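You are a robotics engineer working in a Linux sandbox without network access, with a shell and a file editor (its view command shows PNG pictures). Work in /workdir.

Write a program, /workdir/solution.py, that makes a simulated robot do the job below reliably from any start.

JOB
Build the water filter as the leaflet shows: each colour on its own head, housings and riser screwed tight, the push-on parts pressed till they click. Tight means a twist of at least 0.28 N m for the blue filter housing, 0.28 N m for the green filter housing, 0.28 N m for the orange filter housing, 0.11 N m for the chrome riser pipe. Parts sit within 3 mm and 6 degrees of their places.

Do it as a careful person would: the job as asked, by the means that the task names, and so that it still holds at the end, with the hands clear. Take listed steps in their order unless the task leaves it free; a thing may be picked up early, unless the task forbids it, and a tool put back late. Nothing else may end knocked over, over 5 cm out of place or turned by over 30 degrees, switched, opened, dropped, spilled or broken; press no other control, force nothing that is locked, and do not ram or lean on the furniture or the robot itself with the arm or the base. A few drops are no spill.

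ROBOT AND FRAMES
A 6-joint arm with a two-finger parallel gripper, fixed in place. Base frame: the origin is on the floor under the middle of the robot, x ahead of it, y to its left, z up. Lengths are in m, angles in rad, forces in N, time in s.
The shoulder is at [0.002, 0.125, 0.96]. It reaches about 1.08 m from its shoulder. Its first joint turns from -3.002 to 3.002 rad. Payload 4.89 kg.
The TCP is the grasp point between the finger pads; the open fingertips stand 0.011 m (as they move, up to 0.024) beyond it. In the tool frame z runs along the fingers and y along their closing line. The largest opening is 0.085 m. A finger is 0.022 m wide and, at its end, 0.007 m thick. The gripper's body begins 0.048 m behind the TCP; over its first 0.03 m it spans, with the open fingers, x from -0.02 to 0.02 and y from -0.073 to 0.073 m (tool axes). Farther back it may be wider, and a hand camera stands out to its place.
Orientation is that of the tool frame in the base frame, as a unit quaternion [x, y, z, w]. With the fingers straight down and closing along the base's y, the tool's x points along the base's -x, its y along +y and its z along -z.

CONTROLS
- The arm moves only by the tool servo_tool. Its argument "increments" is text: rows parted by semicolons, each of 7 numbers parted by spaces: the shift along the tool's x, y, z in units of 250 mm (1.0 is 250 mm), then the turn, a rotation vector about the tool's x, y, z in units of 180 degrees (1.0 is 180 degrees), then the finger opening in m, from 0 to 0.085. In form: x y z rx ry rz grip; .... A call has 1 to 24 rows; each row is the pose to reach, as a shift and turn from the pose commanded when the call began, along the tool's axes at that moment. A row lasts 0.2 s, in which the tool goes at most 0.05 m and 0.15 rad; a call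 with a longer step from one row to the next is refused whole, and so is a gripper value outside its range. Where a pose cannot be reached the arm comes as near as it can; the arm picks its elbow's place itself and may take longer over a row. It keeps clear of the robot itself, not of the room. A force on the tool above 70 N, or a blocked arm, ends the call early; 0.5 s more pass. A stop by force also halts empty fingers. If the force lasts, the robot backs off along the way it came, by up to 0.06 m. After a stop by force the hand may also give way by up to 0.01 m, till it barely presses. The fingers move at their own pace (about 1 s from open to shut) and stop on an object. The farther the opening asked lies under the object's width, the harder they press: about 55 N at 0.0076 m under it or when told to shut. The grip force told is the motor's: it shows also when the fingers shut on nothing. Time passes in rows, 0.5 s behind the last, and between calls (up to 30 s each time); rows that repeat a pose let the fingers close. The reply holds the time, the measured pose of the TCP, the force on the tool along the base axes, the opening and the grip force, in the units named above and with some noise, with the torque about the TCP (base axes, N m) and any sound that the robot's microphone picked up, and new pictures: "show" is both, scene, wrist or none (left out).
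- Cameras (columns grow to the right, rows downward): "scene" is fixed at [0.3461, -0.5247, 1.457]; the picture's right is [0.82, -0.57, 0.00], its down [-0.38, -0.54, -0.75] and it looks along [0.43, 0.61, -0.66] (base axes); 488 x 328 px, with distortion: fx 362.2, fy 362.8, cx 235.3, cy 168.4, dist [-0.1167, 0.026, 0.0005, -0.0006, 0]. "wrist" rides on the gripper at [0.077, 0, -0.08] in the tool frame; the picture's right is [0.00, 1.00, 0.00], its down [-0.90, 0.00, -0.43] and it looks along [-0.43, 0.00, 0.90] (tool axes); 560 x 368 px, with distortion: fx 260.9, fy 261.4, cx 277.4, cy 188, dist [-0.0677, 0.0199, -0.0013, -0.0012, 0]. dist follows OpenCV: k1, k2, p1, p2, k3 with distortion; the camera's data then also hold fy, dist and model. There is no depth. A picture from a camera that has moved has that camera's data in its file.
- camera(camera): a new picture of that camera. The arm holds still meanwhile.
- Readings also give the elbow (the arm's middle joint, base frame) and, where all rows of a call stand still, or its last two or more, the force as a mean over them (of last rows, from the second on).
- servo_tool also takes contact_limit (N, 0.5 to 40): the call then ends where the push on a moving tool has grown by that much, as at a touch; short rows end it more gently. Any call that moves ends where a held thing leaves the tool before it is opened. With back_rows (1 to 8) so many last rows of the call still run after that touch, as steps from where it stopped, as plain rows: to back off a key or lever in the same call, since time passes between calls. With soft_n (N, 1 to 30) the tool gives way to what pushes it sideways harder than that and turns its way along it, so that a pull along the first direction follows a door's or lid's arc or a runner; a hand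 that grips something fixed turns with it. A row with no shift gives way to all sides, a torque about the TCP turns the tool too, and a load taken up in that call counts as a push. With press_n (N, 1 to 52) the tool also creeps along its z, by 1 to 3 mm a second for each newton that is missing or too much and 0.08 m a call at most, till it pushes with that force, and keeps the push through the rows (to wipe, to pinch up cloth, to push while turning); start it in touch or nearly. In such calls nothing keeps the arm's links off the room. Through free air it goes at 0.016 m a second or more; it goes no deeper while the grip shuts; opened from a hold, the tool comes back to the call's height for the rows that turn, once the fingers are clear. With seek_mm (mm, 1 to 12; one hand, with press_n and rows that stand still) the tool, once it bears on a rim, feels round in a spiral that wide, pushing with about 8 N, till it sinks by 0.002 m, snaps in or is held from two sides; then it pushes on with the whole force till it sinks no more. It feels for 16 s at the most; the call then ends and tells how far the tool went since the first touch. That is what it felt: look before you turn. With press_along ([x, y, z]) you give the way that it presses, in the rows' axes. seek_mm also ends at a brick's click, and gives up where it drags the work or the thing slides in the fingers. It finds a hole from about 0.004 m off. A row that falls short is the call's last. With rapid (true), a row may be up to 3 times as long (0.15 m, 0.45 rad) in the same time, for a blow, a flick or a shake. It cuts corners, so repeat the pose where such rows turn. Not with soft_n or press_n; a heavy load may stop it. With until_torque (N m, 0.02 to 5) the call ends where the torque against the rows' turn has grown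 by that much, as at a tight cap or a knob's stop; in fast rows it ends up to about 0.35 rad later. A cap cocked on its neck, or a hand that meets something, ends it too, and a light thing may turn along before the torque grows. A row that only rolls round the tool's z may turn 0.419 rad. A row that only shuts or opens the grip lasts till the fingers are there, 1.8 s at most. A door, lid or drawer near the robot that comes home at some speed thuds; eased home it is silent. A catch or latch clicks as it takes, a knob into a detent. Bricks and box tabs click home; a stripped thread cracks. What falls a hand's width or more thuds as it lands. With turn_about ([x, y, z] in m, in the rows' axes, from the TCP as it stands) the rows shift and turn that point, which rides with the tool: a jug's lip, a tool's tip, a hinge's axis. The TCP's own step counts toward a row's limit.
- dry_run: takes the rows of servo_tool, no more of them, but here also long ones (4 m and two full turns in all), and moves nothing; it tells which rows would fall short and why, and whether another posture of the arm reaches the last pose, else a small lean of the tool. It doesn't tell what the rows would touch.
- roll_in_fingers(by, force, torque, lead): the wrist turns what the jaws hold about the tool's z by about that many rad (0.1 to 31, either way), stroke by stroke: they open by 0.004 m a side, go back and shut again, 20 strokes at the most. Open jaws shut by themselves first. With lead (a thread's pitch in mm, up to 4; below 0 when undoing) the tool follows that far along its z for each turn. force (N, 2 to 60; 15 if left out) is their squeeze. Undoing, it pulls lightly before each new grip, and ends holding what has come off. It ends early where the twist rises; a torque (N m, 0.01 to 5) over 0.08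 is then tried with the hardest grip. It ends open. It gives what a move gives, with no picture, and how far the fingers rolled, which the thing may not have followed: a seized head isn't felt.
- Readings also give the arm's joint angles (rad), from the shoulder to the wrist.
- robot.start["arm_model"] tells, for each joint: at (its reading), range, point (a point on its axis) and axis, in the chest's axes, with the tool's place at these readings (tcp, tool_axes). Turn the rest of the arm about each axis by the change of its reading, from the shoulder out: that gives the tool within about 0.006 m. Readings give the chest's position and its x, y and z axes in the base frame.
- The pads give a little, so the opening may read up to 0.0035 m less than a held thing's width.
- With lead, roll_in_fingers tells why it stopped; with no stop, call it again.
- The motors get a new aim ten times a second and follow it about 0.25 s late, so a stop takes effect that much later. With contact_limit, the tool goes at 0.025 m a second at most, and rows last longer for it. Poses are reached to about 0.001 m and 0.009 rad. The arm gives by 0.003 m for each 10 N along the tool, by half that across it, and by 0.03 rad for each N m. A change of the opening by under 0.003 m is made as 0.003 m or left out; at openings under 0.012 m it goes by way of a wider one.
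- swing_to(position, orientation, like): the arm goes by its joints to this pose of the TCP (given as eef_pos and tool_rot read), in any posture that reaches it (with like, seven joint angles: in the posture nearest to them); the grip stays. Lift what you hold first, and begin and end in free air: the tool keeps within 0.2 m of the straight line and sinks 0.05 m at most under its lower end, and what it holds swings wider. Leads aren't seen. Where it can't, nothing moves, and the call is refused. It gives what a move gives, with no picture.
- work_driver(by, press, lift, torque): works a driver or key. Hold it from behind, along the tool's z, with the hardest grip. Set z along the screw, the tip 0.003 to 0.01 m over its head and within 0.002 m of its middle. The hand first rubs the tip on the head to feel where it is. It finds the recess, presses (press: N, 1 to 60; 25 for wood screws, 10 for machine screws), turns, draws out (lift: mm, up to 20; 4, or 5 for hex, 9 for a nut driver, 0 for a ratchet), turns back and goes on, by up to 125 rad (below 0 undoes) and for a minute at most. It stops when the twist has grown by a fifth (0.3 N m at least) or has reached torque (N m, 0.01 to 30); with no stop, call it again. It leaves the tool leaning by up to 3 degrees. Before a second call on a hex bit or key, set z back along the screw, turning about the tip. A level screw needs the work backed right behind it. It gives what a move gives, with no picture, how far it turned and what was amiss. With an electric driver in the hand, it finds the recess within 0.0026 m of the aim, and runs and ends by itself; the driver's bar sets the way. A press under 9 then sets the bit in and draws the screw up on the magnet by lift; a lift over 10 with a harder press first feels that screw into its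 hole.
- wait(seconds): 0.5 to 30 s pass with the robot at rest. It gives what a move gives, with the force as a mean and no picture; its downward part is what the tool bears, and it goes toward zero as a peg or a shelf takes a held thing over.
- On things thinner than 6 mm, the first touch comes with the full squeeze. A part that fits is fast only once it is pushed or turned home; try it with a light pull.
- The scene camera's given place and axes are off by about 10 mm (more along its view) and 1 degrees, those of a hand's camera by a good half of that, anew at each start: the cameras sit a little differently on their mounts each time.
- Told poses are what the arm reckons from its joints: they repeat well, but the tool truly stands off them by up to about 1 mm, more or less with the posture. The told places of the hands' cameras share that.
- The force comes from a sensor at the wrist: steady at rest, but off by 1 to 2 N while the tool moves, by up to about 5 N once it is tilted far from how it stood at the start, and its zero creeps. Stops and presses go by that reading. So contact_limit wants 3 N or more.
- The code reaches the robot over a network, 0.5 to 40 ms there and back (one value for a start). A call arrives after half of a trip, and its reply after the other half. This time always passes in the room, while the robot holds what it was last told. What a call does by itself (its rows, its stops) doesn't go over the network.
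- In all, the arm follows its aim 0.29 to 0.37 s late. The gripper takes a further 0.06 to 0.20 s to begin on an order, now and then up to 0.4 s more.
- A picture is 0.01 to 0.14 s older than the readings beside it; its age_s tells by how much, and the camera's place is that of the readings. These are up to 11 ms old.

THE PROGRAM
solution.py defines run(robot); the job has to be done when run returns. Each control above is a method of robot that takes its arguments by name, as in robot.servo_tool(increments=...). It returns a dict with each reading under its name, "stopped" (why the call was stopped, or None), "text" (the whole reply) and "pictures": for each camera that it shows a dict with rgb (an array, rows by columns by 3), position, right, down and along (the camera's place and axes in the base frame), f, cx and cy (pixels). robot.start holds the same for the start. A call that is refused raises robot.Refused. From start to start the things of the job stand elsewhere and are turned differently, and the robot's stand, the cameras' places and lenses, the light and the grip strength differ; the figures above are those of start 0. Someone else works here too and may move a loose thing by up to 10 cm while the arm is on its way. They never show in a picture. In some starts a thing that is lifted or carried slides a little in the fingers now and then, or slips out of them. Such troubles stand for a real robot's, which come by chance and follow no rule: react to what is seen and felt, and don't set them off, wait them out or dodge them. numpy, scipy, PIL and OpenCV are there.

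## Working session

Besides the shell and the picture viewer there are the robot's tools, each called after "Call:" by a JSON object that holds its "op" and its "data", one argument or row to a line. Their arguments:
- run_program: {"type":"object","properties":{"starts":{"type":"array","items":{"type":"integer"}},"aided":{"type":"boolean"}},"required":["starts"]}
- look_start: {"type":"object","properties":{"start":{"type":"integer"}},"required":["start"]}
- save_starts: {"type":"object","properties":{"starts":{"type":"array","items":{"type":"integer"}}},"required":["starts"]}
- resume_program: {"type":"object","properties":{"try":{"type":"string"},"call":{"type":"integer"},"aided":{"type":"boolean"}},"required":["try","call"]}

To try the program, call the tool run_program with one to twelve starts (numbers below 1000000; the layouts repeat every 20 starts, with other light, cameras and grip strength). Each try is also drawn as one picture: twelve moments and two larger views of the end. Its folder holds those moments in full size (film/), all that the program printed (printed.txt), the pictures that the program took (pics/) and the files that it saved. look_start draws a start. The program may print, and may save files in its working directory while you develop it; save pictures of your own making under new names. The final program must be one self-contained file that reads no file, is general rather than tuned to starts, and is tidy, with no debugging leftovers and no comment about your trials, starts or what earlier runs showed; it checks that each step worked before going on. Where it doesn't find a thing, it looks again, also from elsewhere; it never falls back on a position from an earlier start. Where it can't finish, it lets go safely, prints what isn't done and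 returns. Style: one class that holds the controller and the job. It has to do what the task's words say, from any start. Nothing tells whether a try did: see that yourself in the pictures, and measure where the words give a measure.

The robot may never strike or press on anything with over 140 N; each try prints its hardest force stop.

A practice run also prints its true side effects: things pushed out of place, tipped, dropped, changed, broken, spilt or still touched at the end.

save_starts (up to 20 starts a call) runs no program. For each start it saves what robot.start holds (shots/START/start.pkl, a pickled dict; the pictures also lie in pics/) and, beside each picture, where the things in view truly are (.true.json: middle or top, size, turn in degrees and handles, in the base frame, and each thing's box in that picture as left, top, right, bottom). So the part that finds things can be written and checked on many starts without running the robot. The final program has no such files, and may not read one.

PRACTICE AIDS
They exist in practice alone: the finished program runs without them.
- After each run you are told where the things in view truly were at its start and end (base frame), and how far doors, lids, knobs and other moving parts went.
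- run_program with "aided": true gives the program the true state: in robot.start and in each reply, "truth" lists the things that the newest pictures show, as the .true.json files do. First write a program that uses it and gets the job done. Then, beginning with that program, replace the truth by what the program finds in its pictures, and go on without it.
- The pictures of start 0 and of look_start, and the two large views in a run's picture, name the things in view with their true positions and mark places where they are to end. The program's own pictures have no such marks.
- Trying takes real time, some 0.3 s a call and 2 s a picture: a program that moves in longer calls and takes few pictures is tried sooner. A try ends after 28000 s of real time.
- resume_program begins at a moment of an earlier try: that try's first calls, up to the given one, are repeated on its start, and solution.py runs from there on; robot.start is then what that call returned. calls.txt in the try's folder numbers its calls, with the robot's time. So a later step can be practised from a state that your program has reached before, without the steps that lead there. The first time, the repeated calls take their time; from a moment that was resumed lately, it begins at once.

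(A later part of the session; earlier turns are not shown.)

View /workdir/v/s0_scene.png

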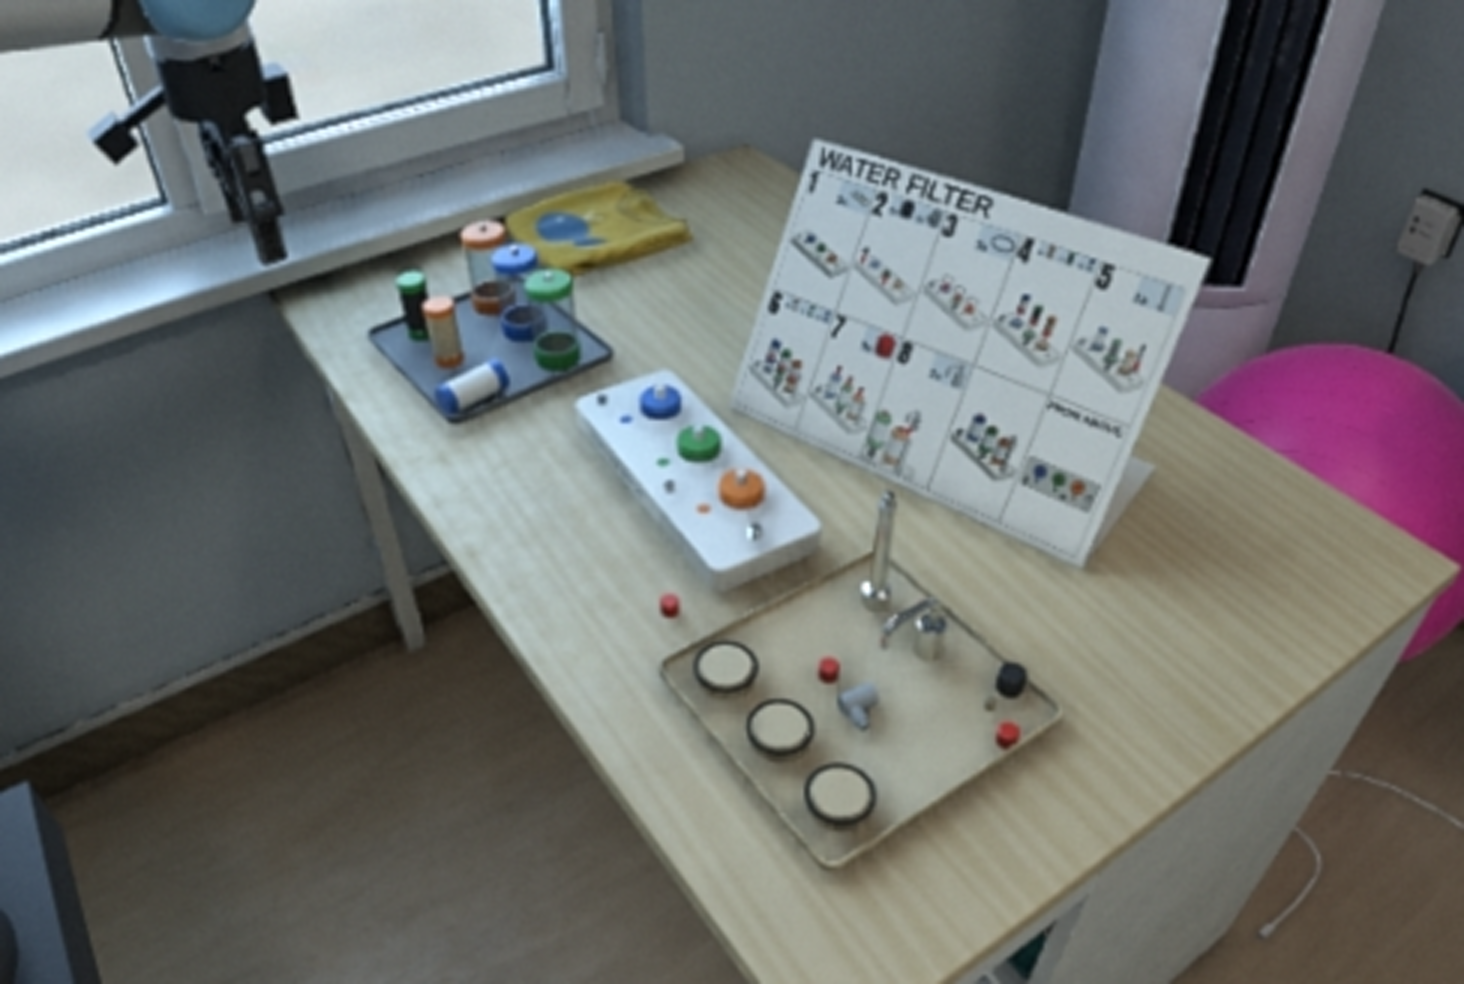

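View /workdir/v/s0_wrist.png

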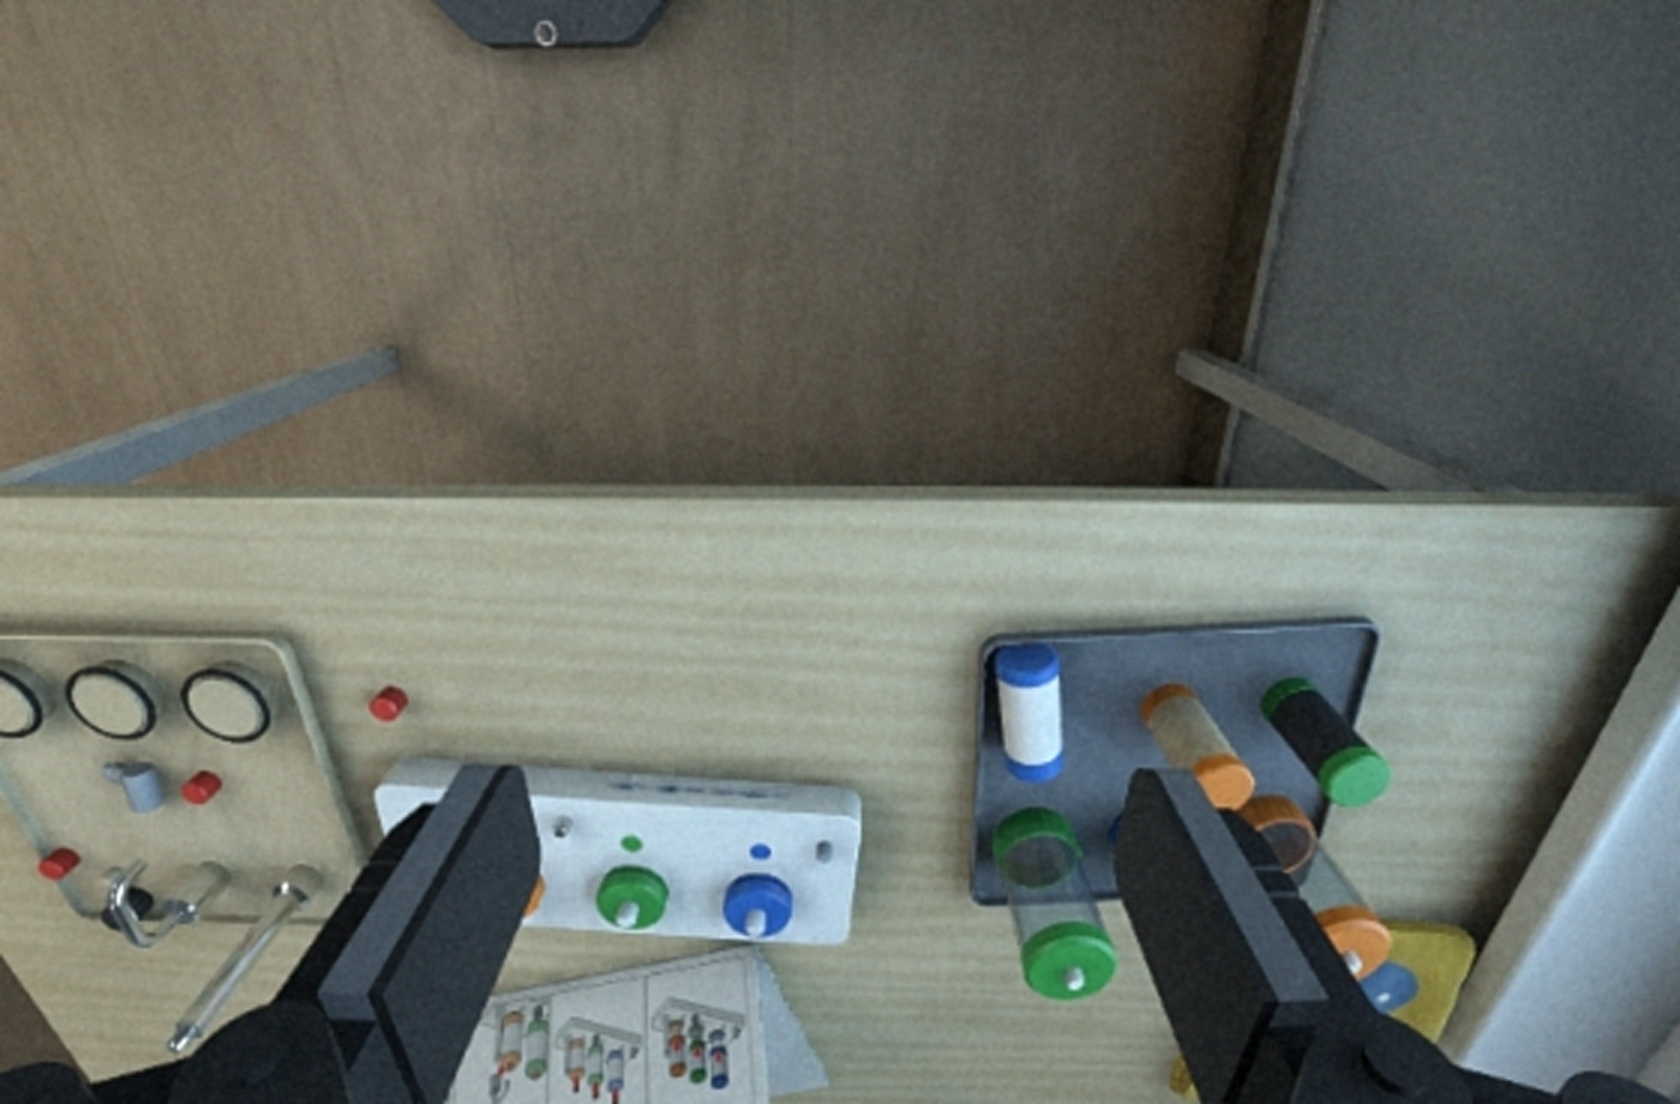

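```bash
cd /workdir; python3 -c "
import cv2, numpy as np
for g in range(5):
    ims=[cv2.resize(cv2.imread(f'shots/{s}/pics/000_scene.png'),None,fx=2,fy=2,interpolation=cv2.INTER_CUBIC) for s in range(4*g,4*g+4)]
    for i,im in enumerate(ims): cv2.putText(im,str(4*g+i),(10,40),0,1.2,(0,255,255),2)
    cv2.imwrite(f'v/g{g}.png',np.vstack([np.hstack(ims[:2]),np.hstack(ims[2:])]))
"
python3 - <<'E'
import json,pickle
for s in range(20):
    d={}
    for n in ['scene','wrist']:
        for t in json.load(open(f'shots/{s}/pics/000_{n}.true.json'))['things']:
            d[(t['name'],tuple(t['centre']))]=t
    st=pickle.load(open(f'shots/{s}/start.pkl','rb'))
    print('---',s,st['eef_pos'],st['tool_rot'],st['chest position'],st['pictures']['scene']['position'],st['arm_model']['point'][1])
    for k in sorted(d):
        t=d[k]; print('  ',t['name'],t['centre'],t['yaw'],t['tilt'],t['foot_top_z'],{a:b for a,b in t.items() if a not in('name','centre','yaw','tilt','foot_top_z','box','size')} or '')
E
```

```text
--- 0 [0.4781, 0.3418, 1.0595] [0.0, 1.0, 0.0, 0.0] [-0.0, -0.0, 0.96] [ 0.3461 -0.5247  1.457 ] [0.0019, 0.1252, 0.0]
   black sealing ring [0.68, -0.186, 0.75] -90.0 0 [0.748, 0.752] 
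   black sealing ring [0.68, -0.11, 0.75] -90.0 0 [0.748, 0.752] 
   black sealing ring [0.68, -0.034, 0.75] -90.0 0 [0.748, 0.752] 
   blue filter housing [0.787, 0.557, 0.793] -87.0 0 [0.736, 0.849] 
   carbon cartridge [0.679, 0.627, 0.775] -87.0 0 [0.736, 0.814] 
   chrome riser pipe [0.84, -0.04, 0.801] -90.0 0 [0.736, 0.866] 
   chrome swivel spout [0.816, -0.11, 0.772] -90.0 0 [0.736, 0.808] 
   green filter housing [0.791, 0.478, 0.793] -87.0 0 [0.736, 0.849] 
   grey inlet elbow [0.749, -0.129, 0.745] -98.0 90 [0.733, 0.757] 
   mineral cartridge [0.683, 0.551, 0.775] -87.0 0 [0.736, 0.814] 
   orange filter housing [0.782, 0.636, 0.793] -87.0 0 [0.736, 0.849] 
   red vent cap [0.685, 0.062, 0.737] -149.0 0 [0.73, 0.745] 
   red vent cap [0.752, -0.082, 0.744] -90.0 0 [0.736, 0.751] 
   red vent cap [0.827, -0.218, 0.744] 8.0 0 [0.736, 0.751] 
   sediment cartridge [0.674, 0.459, 0.754] 100.0 90 [0.731, 0.777] 
   water filter base [0.799, 0.202, 0.759] -94.0 0 [0.73, 0.789] 
--- 1 [0.5344, 0.1681, 1.0066] [0.001, 1.0, 0.0, 0.0] [0.0001, 0.0001, 0.9599] [0.4207 0.153  1.8645] [0.0501, 0.1376, 0.0]
   black sealing ring [0.575, -0.083, 0.75] -89.0 0 [0.748, 0.752] 
   black sealing ring [0.576, -0.159, 0.75] -89.0 0 [0.748, 0.752] 
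   black sealing ring [0.577, -0.235, 0.75] -89.0 0 [0.748, 0.752] 
   blue filter housing [0.692, 0.489, 0.793] -81.0 0 [0.736, 0.849] 
   carbon cartridge [0.577, 0.548, 0.775] -81.0 0 [0.736, 0.814] 
   chrome riser pipe [0.735, -0.087, 0.801] -89.0 0 [0.736, 0.866] 
   chrome swivel spout [0.679, -0.107, 0.745] 126.0 90 [0.728, 0.763] 
   green filter housing [0.704, 0.411, 0.793] -81.0 0 [0.736, 0.849] 
   grey inlet elbow [0.768, -0.235, 0.745] -44.0 90 [0.733, 0.757] 
   mineral cartridge [0.589, 0.473, 0.775] -81.0 0 [0.736, 0.814] 
   orange filter housing [0.68, 0.567, 0.793] -81.0 0 [0.736, 0.849] 
   red vent cap [0.569, 0.028, 0.737] -151.0 0 [0.73, 0.745] 
   red vent cap [0.648, -0.182, 0.744] -89.0 0 [0.736, 0.751] 
   red vent cap [0.648, -0.13, 0.744] -89.0 0 [0.736, 0.751] 
   sediment cartridge [0.576, 0.272, 0.747] -121.0 90 [0.73, 0.765] 
   water filter base [0.68, 0.15, 0.759] -90.0 0 [0.73, 0.789] 
--- 2 [0.3989, 0.4162, 1.0898] [0.001, 1.0, 0.0, -0.001] [-0.0003, 0.0, 0.9601] [0.4378 0.1777 1.8257] [-0.0218, 0.1111, 0.0]
   black sealing ring [0.612, -0.131, 0.75] -90.0 0 [0.748, 0.752] 
   black sealing ring [0.612, -0.055, 0.75] -90.0 0 [0.748, 0.752] 
   black sealing ring [0.613, 0.021, 0.75] -90.0 0 [0.748, 0.752] 
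   blue filter housing [0.746, 0.576, 0.793] -100.0 0 [0.736, 0.849] 
   carbon cartridge [0.657, 0.669, 0.775] -100.0 0 [0.736, 0.814] 
   chrome riser pipe [0.773, 0.015, 0.801] -90.0 0 [0.736, 0.866] 
   chrome swivel spout [0.797, -0.064, 0.749] 71.0 90 [0.736, 0.762] 
   green filter housing [0.732, 0.498, 0.793] -100.0 0 [0.736, 0.849] 
   grey inlet elbow [0.799, -0.141, 0.745] -43.0 90 [0.733, 0.757] 
   mineral cartridge [0.644, 0.594, 0.775] -100.0 0 [0.736, 0.814] 
   orange filter housing [0.76, 0.654, 0.793] -100.0 0 [0.736, 0.849] 
   red vent cap [0.747, -0.157, 0.744] 0.0 0 [0.736, 0.751] 
   red vent cap [0.747, -0.123, 0.744] 176.0 0 [0.736, 0.751] 
   red vent cap [0.83, 0.098, 0.737] 100.0 0 [0.73, 0.745] 
   sediment cartridge [0.606, 0.404, 0.747] 154.0 90 [0.73, 0.765] 
   water filter base [0.73, 0.25, 0.759] -90.0 0 [0.73, 0.789] 
--- 3 [0.5418, 0.1424, 0.9944] [0.001, 1.0, 0.001, -0.001] [-0.0002, -0.0001, 0.96] [0.461  0.2351 1.8748] [0.0576, 0.138, 0.0]
   black sealing ring [0.668, -0.045, 0.75] -84.0 0 [0.748, 0.752] 
   black sealing ring [0.675, -0.12, 0.75] -84.0 0 [0.748, 0.752] 
   black sealing ring [0.683, -0.196, 0.75] -84.0 0 [0.748, 0.752] 
   blue filter housing [0.795, 0.55, 0.793] -80.0 0 [0.736, 0.849] 
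   carbon cartridge [0.68, 0.607, 0.775] -80.0 0 [0.736, 0.814] 
   chrome riser pipe [0.828, -0.035, 0.801] -84.0 0 [0.736, 0.866] 
   chrome swivel spout [0.801, -0.094, 0.749] 168.0 90 [0.736, 0.763] 
   green filter housing [0.809, 0.473, 0.793] -80.0 0 [0.736, 0.849] 
   grey inlet elbow [0.834, -0.18, 0.751] -84.0 0 [0.736, 0.766] 
   mineral cartridge [0.693, 0.533, 0.775] -80.0 0 [0.736, 0.814] 
   orange filter housing [0.782, 0.628, 0.793] -80.0 0 [0.736, 0.849] 
   red vent cap [0.728, -0.129, 0.744] 11.0 0 [0.736, 0.751] 
   red vent cap [0.76, -0.05, 0.744] 66.0 0 [0.736, 0.751] 
   red vent cap [0.844, -0.143, 0.744] -110.0 0 [0.736, 0.751] 
   sediment cartridge [0.748, 0.442, 0.754] -76.0 90 [0.733, 0.775] 
   water filter base [0.819, 0.208, 0.759] -87.0 0 [0.73, 0.789] 
--- 4 [0.4706, 0.2739, 1.0505] [0.0, 1.0, 0.001, 0.0] [-0.0, -0.0001, 0.96] [ 0.3859 -0.0902  1.8615] [0.0175, 0.1313, 0.0]
   black sealing ring [0.58, -0.336, 0.75] -90.0 0 [0.748, 0.752] 
   black sealing ring [0.58, -0.26, 0.75] -90.0 0 [0.748, 0.752] 
   black sealing ring [0.58, -0.184, 0.75] -90.0 0 [0.748, 0.752] 
   blue filter housing [0.71, 0.393, 0.793] -94.0 0 [0.736, 0.849] 
   carbon cartridge [0.611, 0.475, 0.775] -94.0 0 [0.736, 0.814] 
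   chrome riser pipe [0.74, -0.19, 0.801] -90.0 0 [0.736, 0.866] 
   chrome swivel spout [0.747, -0.37, 0.749] 162.0 90 [0.736, 0.761] 
   green filter housing [0.733, 0.317, 0.793] -19.0 0 [0.736, 0.849] 
   grey inlet elbow [0.718, -0.309, 0.745] 41.0 90 [0.733, 0.757] 
   mineral cartridge [0.606, 0.4, 0.775] -94.0 0 [0.736, 0.814] 
   orange filter housing [0.715, 0.472, 0.793] -94.0 0 [0.736, 0.849] 
   red vent cap [0.649, -0.192, 0.744] 135.0 0 [0.736, 0.751] 
   red vent cap [0.725, -0.267, 0.744] -1.0 0 [0.736, 0.751] 
   red vent cap [0.769, -0.267, 0.744] -92.0 0 [0.736, 0.751] 
   sediment cartridge [0.657, 0.322, 0.754] 80.0 90 [0.73, 0.778] 
   water filter base [0.677, 0.038, 0.759] -94.0 0 [0.73, 0.789] 
--- 5 [0.534, 0.3054, 1.0273] [-0.001, 1.0, 0.0, 0.001] [-0.0002, -0.0, 0.96] [0.5168 0.1497 1.7893] [0.0149, 0.1304, 0.0]
   black sealing ring [0.729, -0.193, 0.75] -88.0 0 [0.748, 0.752] 
   black sealing ring [0.732, -0.268, 0.75] -88.0 0 [0.748, 0.752] 
   black sealing ring [0.735, -0.344, 0.75] -88.0 0 [0.748, 0.752] 
   blue filter housing [0.863, 0.378, 0.793] -86.0 0 [0.736, 0.849] 
   carbon cartridge [0.754, 0.447, 0.775] -86.0 0 [0.736, 0.814] 
   chrome riser pipe [0.889, -0.192, 0.801] -88.0 0 [0.736, 0.866] 
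   chrome swivel spout [0.868, -0.263, 0.772] -88.0 0 [0.736, 0.808] 
   green filter housing [0.865, 0.305, 0.764] -20.0 91 [0.736, 0.792] 
   grey inlet elbow [0.86, -0.327, 0.745] 84.0 90 [0.733, 0.757] 
   mineral cartridge [0.759, 0.371, 0.775] -86.0 0 [0.736, 0.814] 
   orange filter housing [0.858, 0.457, 0.793] -86.0 0 [0.736, 0.849] 
   red vent cap [0.798, -0.306, 0.744] -102.0 0 [0.736, 0.751] 
   red vent cap [0.81, -0.373, 0.744] -136.0 0 [0.736, 0.751] 
   red vent cap [0.839, -0.159, 0.744] 119.0 0 [0.736, 0.751] 
   sediment cartridge [0.729, 0.156, 0.747] -134.0 90 [0.73, 0.765] 
   water filter base [0.855, 0.049, 0.759] -88.0 0 [0.73, 0.789] 
--- 6 [0.5601, -0.0169, 1.0343] [0.0, 1.0, 0.0, 0.0] [0.0, 0.0002, 0.9601] [0.187  0.8553 1.4666] [0.1014, 0.1316, 0.0]
   black sealing ring [0.58, -0.186, 0.75] -90.0 0 [0.748, 0.752] 
   black sealing ring [0.58, -0.11, 0.75] -90.0 0 [0.748, 0.752] 
   black sealing ring [0.58, -0.034, 0.75] -90.0 0 [0.748, 0.752] 
   blue filter housing [0.697, 0.545, 0.793] -96.0 0 [0.736, 0.849] 
   carbon cartridge [0.602, 0.632, 0.775] -96.0 0 [0.736, 0.814] 
   chrome riser pipe [0.74, -0.04, 0.801] -90.0 0 [0.736, 0.866] 
   chrome swivel spout [0.719, -0.154, 0.745] 91.0 90 [0.728, 0.763] 
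   green filter housing [0.689, 0.467, 0.793] -96.0 0 [0.736, 0.849] 
   grey inlet elbow [0.762, -0.188, 0.745] 81.0 90 [0.733, 0.757] 
   mineral cartridge [0.594, 0.556, 0.775] -96.0 0 [0.736, 0.814] 
   orange filter housing [0.706, 0.624, 0.793] -96.0 0 [0.736, 0.849] 
   red vent cap [0.658, -0.047, 0.744] 83.0 0 [0.736, 0.751] 
   red vent cap [0.673, -0.148, 0.744] -70.0 0 [0.736, 0.751] 
   red vent cap [0.77, -0.115, 0.744] -166.0 0 [0.736, 0.751] 
   sediment cartridge [0.611, 0.465, 0.754] 159.0 90 [0.736, 0.771] 
   water filter base [0.706, 0.21, 0.759] -96.0 0 [0.73, 0.789] 
--- 7 [0.3658, 0.3869, 1.0306] [0.0, 1.0, 0.0, 0.0] [-0.0002, -0.0001, 0.9601] [0.2937 0.1539 1.8311] [-0.0209, 0.1118, 0.0]
   black sealing ring [0.53, -0.136, 0.75] -90.0 0 [0.748, 0.752] 
   black sealing ring [0.53, -0.06, 0.75] -90.0 0 [0.748, 0.752] 
   black sealing ring [0.53, 0.016, 0.75] -90.0 0 [0.748, 0.752] 
   blue filter housing [0.656, 0.581, 0.793] -90.0 0 [0.736, 0.849] 
   carbon cartridge [0.553, 0.657, 0.775] -90.0 0 [0.736, 0.814] 
   chrome riser pipe [0.69, 0.01, 0.801] -90.0 0 [0.736, 0.866] 
   chrome swivel spout [0.666, -0.06, 0.772] -90.0 0 [0.736, 0.808] 
   green filter housing [0.532, 0.508, 0.793] 3.0 0 [0.736, 0.849] 
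   grey inlet elbow [0.663, -0.154, 0.745] 17.0 90 [0.733, 0.757] 
   mineral cartridge [0.552, 0.581, 0.775] -90.0 0 [0.736, 0.814] 
   orange filter housing [0.657, 0.66, 0.793] -90.0 0 [0.736, 0.849] 
   red vent cap [0.536, 0.121, 0.737] 26.0 0 [0.73, 0.745] 
   red vent cap [0.602, -0.084, 0.744] -90.0 0 [0.736, 0.751] 
   red vent cap [0.638, -0.021, 0.744] 162.0 0 [0.736, 0.751] 
   sediment cartridge [0.524, 0.39, 0.747] 145.0 90 [0.73, 0.765] 
   water filter base [0.662, 0.257, 0.759] -94.0 0 [0.73, 0.789] 
--- 8 [0.4906, -0.1483, 1.0221] [0.001, 1.0, -0.001, 0.0] [0.0, -0.0, 0.9601] [0.4995 0.2142 1.811 ] [0.1413, 0.1115, 0.0]
   black sealing ring [0.58, -0.336, 0.75] -90.0 0 [0.748, 0.752] 
   black sealing ring [0.58, -0.26, 0.75] -90.0 0 [0.748, 0.752] 
   black sealing ring [0.58, -0.184, 0.75] -90.0 0 [0.748, 0.752] 
   blue filter housing [0.712, 0.36, 0.793] -90.0 0 [0.736, 0.849] 
   carbon cartridge [0.608, 0.436, 0.775] -90.0 0 [0.736, 0.814] 
   chrome riser pipe [0.74, -0.19, 0.801] -90.0 0 [0.736, 0.866] 
   chrome swivel spout [0.712, -0.362, 0.749] -3.0 90 [0.736, 0.761] 
   green filter housing [0.552, 0.167, 0.757] -163.0 91 [0.722, 0.793] 
   grey inlet elbow [0.761, -0.362, 0.745] -180.0 90 [0.733, 0.757] 
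   mineral cartridge [0.608, 0.36, 0.775] -90.0 0 [0.736, 0.814] 
   orange filter housing [0.712, 0.439, 0.793] -90.0 0 [0.736, 0.849] 
   red vent cap [0.652, -0.232, 0.744] -90.0 0 [0.736, 0.751] 
   red vent cap [0.689, -0.247, 0.744] -81.0 0 [0.736, 0.751] 
   red vent cap [0.693, -0.153, 0.744] 15.0 0 [0.736, 0.751] 
   sediment cartridge [0.722, 0.277, 0.754] 162.0 90 [0.736, 0.771] 
   water filter base [0.698, 0.05, 0.759] -92.0 0 [0.73, 0.789] 
--- 9 [0.4848, -0.1557, 0.9968] [0.0, 1.0, 0.0, 0.0] [0.0001, -0.0002, 0.9599] [0.3966 0.2854 1.7887] [0.1437, 0.1097, 0.0]
   black sealing ring [0.68, -0.136, 0.75] -90.0 0 [0.748, 0.752] 
   black sealing ring [0.68, -0.06, 0.75] -90.0 0 [0.748, 0.752] 
   black sealing ring [0.68, 0.016, 0.75] -90.0 0 [0.748, 0.752] 
   blue filter housing [0.765, 0.588, 0.793] -84.0 0 [0.736, 0.849] 
   carbon cartridge [0.654, 0.653, 0.775] -84.0 0 [0.736, 0.814] 
   chrome riser pipe [0.84, 0.01, 0.801] -90.0 0 [0.736, 0.866] 
   chrome swivel spout [0.861, -0.062, 0.745] -53.0 90 [0.728, 0.763] 
   green filter housing [0.694, 0.517, 0.764] 106.0 91 [0.726, 0.802] 
   grey inlet elbow [0.82, -0.112, 0.745] -54.0 90 [0.733, 0.757] 
   mineral cartridge [0.661, 0.578, 0.775] -84.0 0 [0.736, 0.814] 
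   orange filter housing [0.757, 0.666, 0.793] -84.0 0 [0.736, 0.849] 
   red vent cap [0.759, 0.048, 0.744] -115.0 0 [0.736, 0.751] 
   red vent cap [0.764, -0.019, 0.744] -77.0 0 [0.736, 0.751] 
   red vent cap [0.844, -0.167, 0.744] -113.0 0 [0.736, 0.751] 
   sediment cartridge [0.673, 0.379, 0.747] -81.0 90 [0.73, 0.765] 
   water filter base [0.829, 0.259, 0.759] -89.0 0 [0.73, 0.789] 
--- 10 [0.5021, -0.2836, 1.0738] [0.0, 1.0, 0.001, -0.001] [0.0001, 0.0, 0.96] [0.4392 0.0554 1.8549] [0.1617, 0.0933, 0.0]
   black sealing ring [0.63, -0.286, 0.75] -90.0 0 [0.748, 0.752] 
   black sealing ring [0.63, -0.21, 0.75] -90.0 0 [0.748, 0.752] 
   black sealing ring [0.63, -0.134, 0.75] -90.0 0 [0.748, 0.752] 
   blue filter housing [0.74, 0.452, 0.793] -75.0 0 [0.736, 0.849] 
   carbon cartridge [0.62, 0.498, 0.775] -75.0 0 [0.736, 0.814] 
   chrome riser pipe [0.79, -0.14, 0.801] -90.0 0 [0.736, 0.866] 
   chrome swivel spout [0.821, -0.197, 0.749] 28.0 89 [0.735, 0.763] 
   green filter housing [0.761, 0.375, 0.793] -75.0 0 [0.736, 0.849] 
   grey inlet elbow [0.782, -0.285, 0.751] -90.0 0 [0.736, 0.766] 
   mineral cartridge [0.64, 0.424, 0.775] -75.0 0 [0.736, 0.814] 
   orange filter housing [0.719, 0.528, 0.793] -75.0 0 [0.736, 0.849] 
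   red vent cap [0.629, -0.017, 0.737] -94.0 0 [0.73, 0.745] 
   red vent cap [0.682, -0.217, 0.744] 172.0 0 [0.736, 0.751] 
   red vent cap [0.715, -0.246, 0.744] 6.0 0 [0.736, 0.751] 
   sediment cartridge [0.623, 0.347, 0.754] 107.0 90 [0.736, 0.771] 
   water filter base [0.765, 0.094, 0.759] -78.0 0 [0.73, 0.789] 
--- 11 [0.4446, -0.2933, 1.0348] [-0.001, 1.0, 0.0, -0.001] [-0.0001, -0.0001, 0.96] [0.1932 0.0133 2.1494] [0.1708, 0.0823, 0.0]
   black sealing ring [0.592, -0.285, 0.75] -92.0 0 [0.748, 0.752] 
   black sealing ring [0.594, -0.209, 0.75] -92.0 0 [0.748, 0.752] 
   black sealing ring [0.596, -0.133, 0.75] -92.0 0 [0.748, 0.752] 
   blue filter housing [0.645, 0.435, 0.793] -84.0 0 [0.736, 0.849] 
   carbon cartridge [0.534, 0.501, 0.775] -84.0 0 [0.736, 0.814] 
   chrome riser pipe [0.756, -0.143, 0.801] -92.0 0 [0.736, 0.866] 
   chrome swivel spout [0.777, -0.257, 0.749] -140.0 90 [0.736, 0.762] 
   green filter housing [0.653, 0.357, 0.793] -84.0 0 [0.736, 0.849] 
   grey inlet elbow [0.705, -0.167, 0.745] 111.0 90 [0.733, 0.757] 
   mineral cartridge [0.542, 0.425, 0.775] -84.0 0 [0.736, 0.814] 
   orange filter housing [0.637, 0.514, 0.793] -84.0 0 [0.736, 0.849] 
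   red vent cap [0.665, -0.235, 0.744] -92.0 0 [0.736, 0.751] 
   red vent cap [0.668, -0.131, 0.744] -92.0 0 [0.736, 0.751] 
   red vent cap [0.751, -0.188, 0.744] 51.0 0 [0.736, 0.751] 
   sediment cartridge [0.555, 0.255, 0.747] 5.0 90 [0.73, 0.765] 
   water filter base [0.701, 0.104, 0.759] -85.0 0 [0.73, 0.789] 
--- 12 [0.4648, -0.3577, 1.0597] [0.0, 1.0, 0.0, 0.0] [0.0, -0.0, 0.96] [0.3725 0.1484 1.8454] [0.1742, 0.0775, 0.0]
   black sealing ring [0.682, -0.236, 0.75] -91.0 0 [0.748, 0.752] 
   black sealing ring [0.683, -0.16, 0.75] -91.0 0 [0.748, 0.752] 
   black sealing ring [0.684, -0.084, 0.75] -91.0 0 [0.748, 0.752] 
   blue filter housing [0.77, 0.477, 0.793] -100.0 0 [0.736, 0.849] 
   carbon cartridge [0.681, 0.57, 0.775] -100.0 0 [0.736, 0.814] 
   chrome riser pipe [0.844, -0.092, 0.801] -91.0 0 [0.736, 0.866] 
   chrome swivel spout [0.856, -0.153, 0.745] -65.0 90 [0.728, 0.763] 
   green filter housing [0.756, 0.399, 0.793] -100.0 0 [0.736, 0.849] 
   grey inlet elbow [0.751, -0.178, 0.745] 84.0 90 [0.733, 0.757] 
   mineral cartridge [0.668, 0.496, 0.775] -100.0 0 [0.736, 0.814] 
   orange filter housing [0.784, 0.555, 0.793] -100.0 0 [0.736, 0.849] 
   red vent cap [0.671, 0.021, 0.737] 16.0 0 [0.73, 0.745] 
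   red vent cap [0.745, -0.119, 0.744] 177.0 0 [0.736, 0.751] 
   red vent cap [0.809, -0.199, 0.744] -60.0 0 [0.736, 0.751] 
   sediment cartridge [0.656, 0.27, 0.747] -164.0 90 [0.73, 0.765] 
   water filter base [0.823, 0.146, 0.759] -104.0 0 [0.73, 0.789] 
--- 13 [0.5228, 0.2014, 1.0151] [0.0, 1.0, 0.0, 0.0] [0.0, -0.0001, 0.9599] [0.4245 0.2893 1.7819] [0.0405, 0.1366, 0.0]
   black sealing ring [0.567, -0.235, 0.75] -91.0 0 [0.748, 0.752] 
   black sealing ring [0.568, -0.159, 0.75] -91.0 0 [0.748, 0.752] 
   black sealing ring [0.568, -0.083, 0.75] -91.0 0 [0.748, 0.752] 
   blue filter housing [0.685, 0.473, 0.793] -97.0 0 [0.736, 0.849] 
   carbon cartridge [0.591, 0.561, 0.775] -97.0 0 [0.736, 0.814] 
   chrome riser pipe [0.728, -0.091, 0.801] -91.0 0 [0.736, 0.866] 
   chrome swivel spout [0.704, -0.161, 0.772] -91.0 0 [0.736, 0.808] 
   green filter housing [0.675, 0.394, 0.793] -97.0 0 [0.736, 0.849] 
   grey inlet elbow [0.71, -0.218, 0.745] -26.0 90 [0.734, 0.756] 
   mineral cartridge [0.582, 0.485, 0.775] -97.0 0 [0.736, 0.814] 
   orange filter housing [0.695, 0.551, 0.793] -97.0 0 [0.736, 0.849] 
   red vent cap [0.571, 0.015, 0.737] -29.0 0 [0.73, 0.745] 
   red vent cap [0.638, -0.113, 0.744] -91.0 0 [0.736, 0.751] 
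   red vent cap [0.639, -0.184, 0.744] -91.0 0 [0.736, 0.751] 
   sediment cartridge [0.573, 0.41, 0.775] -97.0 0 [0.736, 0.814] 
   water filter base [0.714, 0.135, 0.759] -94.0 0 [0.73, 0.789] 
--- 14 [0.4684, -0.1468, 1.0177] [0.0, 1.0, 0.0, 0.0] [-0.0001, 0.0001, 0.96] [0.3973 0.1119 1.8337] [0.1445, 0.1091, 0.0]
   black sealing ring [0.585, -0.038, 0.75] -89.0 0 [0.748, 0.752] 
   black sealing ring [0.586, -0.114, 0.75] -89.0 0 [0.748, 0.752] 
   black sealing ring [0.587, -0.19, 0.75] -89.0 0 [0.748, 0.752] 
   blue filter housing [0.702, 0.515, 0.793] -90.0 0 [0.736, 0.849] 
   carbon cartridge [0.599, 0.592, 0.775] -90.0 0 [0.736, 0.814] 
   chrome riser pipe [0.745, -0.042, 0.801] -89.0 0 [0.736, 0.866] 
   chrome swivel spout [0.722, -0.112, 0.772] -89.0 0 [0.736, 0.808] 
   green filter housing [0.702, 0.436, 0.793] -90.0 0 [0.736, 0.849] 
   grey inlet elbow [0.754, -0.167, 0.745] 144.0 90 [0.733, 0.757] 
   mineral cartridge [0.598, 0.516, 0.775] -90.0 0 [0.736, 0.814] 
   orange filter housing [0.703, 0.594, 0.793] -90.0 0 [0.736, 0.849] 
   red vent cap [0.566, 0.041, 0.737] -51.0 0 [0.73, 0.745] 
   red vent cap [0.657, -0.085, 0.744] -89.0 0 [0.736, 0.751] 
   red vent cap [0.658, -0.137, 0.744] -89.0 0 [0.736, 0.751] 
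   sediment cartridge [0.571, 0.325, 0.747] 119.0 90 [0.73, 0.765] 
   water filter base [0.693, 0.19, 0.759] -90.0 0 [0.73, 0.789] 
--- 15 [0.5375, -0.3551, 1.0043] [0.0, 1.0, 0.001, -0.001] [0.0002, -0.0, 0.9599] [0.3984 0.1463 1.7768] [0.1652, 0.0893, 0.0]
   black sealing ring [0.663, -0.193, 0.75] -88.0 0 [0.748, 0.752] 
   black sealing ring [0.665, -0.269, 0.75] -88.0 0 [0.748, 0.752] 
   black sealing ring [0.668, -0.345, 0.75] -88.0 0 [0.748, 0.752] 
   blue filter housing [0.798, 0.373, 0.793] -93.0 0 [0.736, 0.849] 
   carbon cartridge [0.698, 0.454, 0.775] -93.0 0 [0.736, 0.814] 
   chrome riser pipe [0.823, -0.195, 0.801] -88.0 0 [0.736, 0.866] 
   chrome swivel spout [0.794, -0.252, 0.745] -99.0 90 [0.728, 0.763] 
   green filter housing [0.66, 0.155, 0.757] -124.0 91 [0.729, 0.785] 
   grey inlet elbow [0.82, -0.34, 0.751] -88.0 0 [0.736, 0.766] 
   mineral cartridge [0.694, 0.378, 0.775] -93.0 0 [0.736, 0.814] 
   orange filter housing [0.802, 0.452, 0.793] -93.0 0 [0.736, 0.849] 
   red vent cap [0.674, -0.069, 0.737] 139.0 0 [0.73, 0.745] 
   red vent cap [0.732, -0.253, 0.744] 49.0 0 [0.736, 0.751] 
   red vent cap [0.842, -0.303, 0.744] -40.0 0 [0.736, 0.751] 
   sediment cartridge [0.705, 0.291, 0.754] -26.0 90 [0.736, 0.771] 
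   water filter base [0.812, 0.041, 0.759] -88.0 0 [0.73, 0.789] 
--- 16 [0.5587, -0.0489, 1.09] [0.0, 1.0, -0.001, 0.0] [-0.0, -0.0001, 0.9601] [0.5635 0.1997 1.8073] [0.1096, 0.1288, 0.0]
   black sealing ring [0.63, -0.286, 0.75] -90.0 0 [0.748, 0.752] 
   black sealing ring [0.63, -0.21, 0.75] -90.0 0 [0.748, 0.752] 
   black sealing ring [0.63, -0.134, 0.75] -90.0 0 [0.748, 0.752] 
   blue filter housing [0.74, 0.424, 0.793] -88.0 0 [0.736, 0.849] 
   carbon cartridge [0.633, 0.495, 0.775] -88.0 0 [0.736, 0.814] 
   chrome riser pipe [0.79, -0.14, 0.801] -90.0 0 [0.736, 0.866] 
   chrome swivel spout [0.791, -0.223, 0.745] 156.0 90 [0.728, 0.763] 
   green filter housing [0.744, 0.345, 0.793] -88.0 0 [0.736, 0.849] 
   grey inlet elbow [0.776, -0.3, 0.745] 113.0 90 [0.733, 0.757] 
   mineral cartridge [0.636, 0.419, 0.775] -88.0 0 [0.736, 0.814] 
   orange filter housing [0.737, 0.503, 0.793] -88.0 0 [0.736, 0.849] 
   red vent cap [0.642, -0.012, 0.737] -160.0 0 [0.73, 0.745] 
   red vent cap [0.703, -0.249, 0.744] -27.0 0 [0.736, 0.751] 
   red vent cap [0.729, -0.164, 0.744] 14.0 0 [0.736, 0.751] 
   sediment cartridge [0.606, 0.213, 0.747] 142.0 90 [0.73, 0.765] 
   water filter base [0.768, 0.101, 0.759] -101.0 0 [0.73, 0.789] 
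--- 17 [0.5433, -0.2829, 0.9962] [0.0, 1.0, 0.0, 0.0] [-0.0001, -0.0001, 0.9601] [ 0.0307 -0.3986  1.1408] [0.1562, 0.0989, 0.0]
   black sealing ring [0.63, -0.236, 0.75] -90.0 0 [0.748, 0.752] 
   black sealing ring [0.63, -0.16, 0.75] -90.0 0 [0.748, 0.752] 
   black sealing ring [0.63, -0.084, 0.75] -90.0 0 [0.748, 0.752] 
   blue filter housing [0.752, 0.46, 0.793] -91.0 0 [0.736, 0.849] 
   carbon cartridge [0.649, 0.537, 0.775] -91.0 0 [0.736, 0.814] 
   chrome riser pipe [0.79, -0.09, 0.801] -90.0 0 [0.736, 0.866] 
   chrome swivel spout [0.766, -0.16, 0.772] -90.0 0 [0.736, 0.808] 
   green filter housing [0.751, 0.381, 0.793] -91.0 0 [0.736, 0.849] 
   grey inlet elbow [0.769, -0.214, 0.745] -150.0 90 [0.733, 0.757] 
   mineral cartridge [0.648, 0.461, 0.775] -91.0 0 [0.736, 0.814] 
   orange filter housing [0.753, 0.539, 0.793] -91.0 0 [0.736, 0.849] 
   red vent cap [0.7, -0.027, 0.737] -72.0 0 [0.73, 0.745] 
   red vent cap [0.714, -0.116, 0.744] -163.0 0 [0.736, 0.751] 
   red vent cap [0.81, -0.235, 0.744] 81.0 0 [0.736, 0.751] 
   sediment cartridge [0.656, 0.394, 0.754] 3.0 90 [0.731, 0.777] 
   water filter base [0.766, 0.163, 0.759] -91.0 0 [0.73, 0.789] 
--- 18 [0.2665, -0.3475, 0.9916] [-0.001, 1.0, 0.0, 0.0] [0.0, -0.0001, 0.96] [0.3569 0.1253 1.9002] [0.1953, 0.0273, 0.0]
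   black sealing ring [0.679, -0.281, 0.75] -90.0 0 [0.748, 0.752] 
   black sealing ring [0.679, -0.205, 0.75] -90.0 0 [0.748, 0.752] 
   black sealing ring [0.679, -0.129, 0.75] -90.0 0 [0.748, 0.752] 
   blue filter housing [0.812, 0.41, 0.793] -90.0 0 [0.736, 0.849] 
   carbon cartridge [0.708, 0.486, 0.775] -90.0 0 [0.736, 0.814] 
   chrome riser pipe [0.839, -0.136, 0.801] -90.0 0 [0.736, 0.866] 
   chrome swivel spout [0.815, -0.206, 0.772] -90.0 0 [0.736, 0.808] 
   green filter housing [0.832, 0.322, 0.793] 115.0 0 [0.736, 0.849] 
   grey inlet elbow [0.851, -0.257, 0.745] 6.0 90 [0.733, 0.757] 
   mineral cartridge [0.708, 0.41, 0.775] -90.0 0 [0.736, 0.814] 
   orange filter housing [0.812, 0.489, 0.793] -90.0 0 [0.736, 0.849] 
   red vent cap [0.751, -0.178, 0.744] -90.0 0 [0.736, 0.751] 
   red vent cap [0.8, -0.114, 0.744] -122.0 0 [0.736, 0.751] 
   red vent cap [0.811, -0.258, 0.744] -86.0 0 [0.736, 0.751] 
   sediment cartridge [0.678, 0.311, 0.775] 0.0 0 [0.736, 0.814] 
   water filter base [0.745, 0.097, 0.759] -102.0 0 [0.73, 0.789] 
--- 19 [0.5568, 0.0672, 1.0041] [0.0, 1.0, 0.0, 0.0] [0.0001, -0.0001, 0.96] [ 0.1667 -0.1231  2.0839] [0.0788, 0.1367, 0.0]
   black sealing ring [0.58, -0.336, 0.75] -90.0 0 [0.748, 0.752] 
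   black sealing ring [0.58, -0.26, 0.75] -90.0 0 [0.748, 0.752] 
   black sealing ring [0.58, -0.184, 0.75] -90.0 0 [0.748, 0.752] 
   blue filter housing [0.711, 0.387, 0.793] -92.0 0 [0.736, 0.849] 
   carbon cartridge [0.609, 0.466, 0.775] -92.0 0 [0.736, 0.814] 
   chrome riser pipe [0.74, -0.19, 0.801] -90.0 0 [0.736, 0.866] 
   chrome swivel spout [0.755, -0.277, 0.749] -109.0 90 [0.736, 0.761] 
   green filter housing [0.708, 0.308, 0.793] -92.0 0 [0.736, 0.849] 
   grey inlet elbow [0.761, -0.36, 0.745] 175.0 90 [0.733, 0.757] 
   mineral cartridge [0.607, 0.39, 0.775] -92.0 0 [0.736, 0.814] 
   orange filter housing [0.713, 0.466, 0.793] -92.0 0 [0.736, 0.849] 
   red vent cap [0.652, -0.18, 0.744] -90.0 0 [0.736, 0.751] 
   red vent cap [0.658, -0.216, 0.744] 151.0 0 [0.736, 0.751] 
   red vent cap [0.682, -0.286, 0.744] -168.0 0 [0.736, 0.751] 
   sediment cartridge [0.555, 0.208, 0.747] -164.0 90 [0.73, 0.765] 
   water filter base [0.7, 0.052, 0.759] -82.0 0 [0.73, 0.789] 
```

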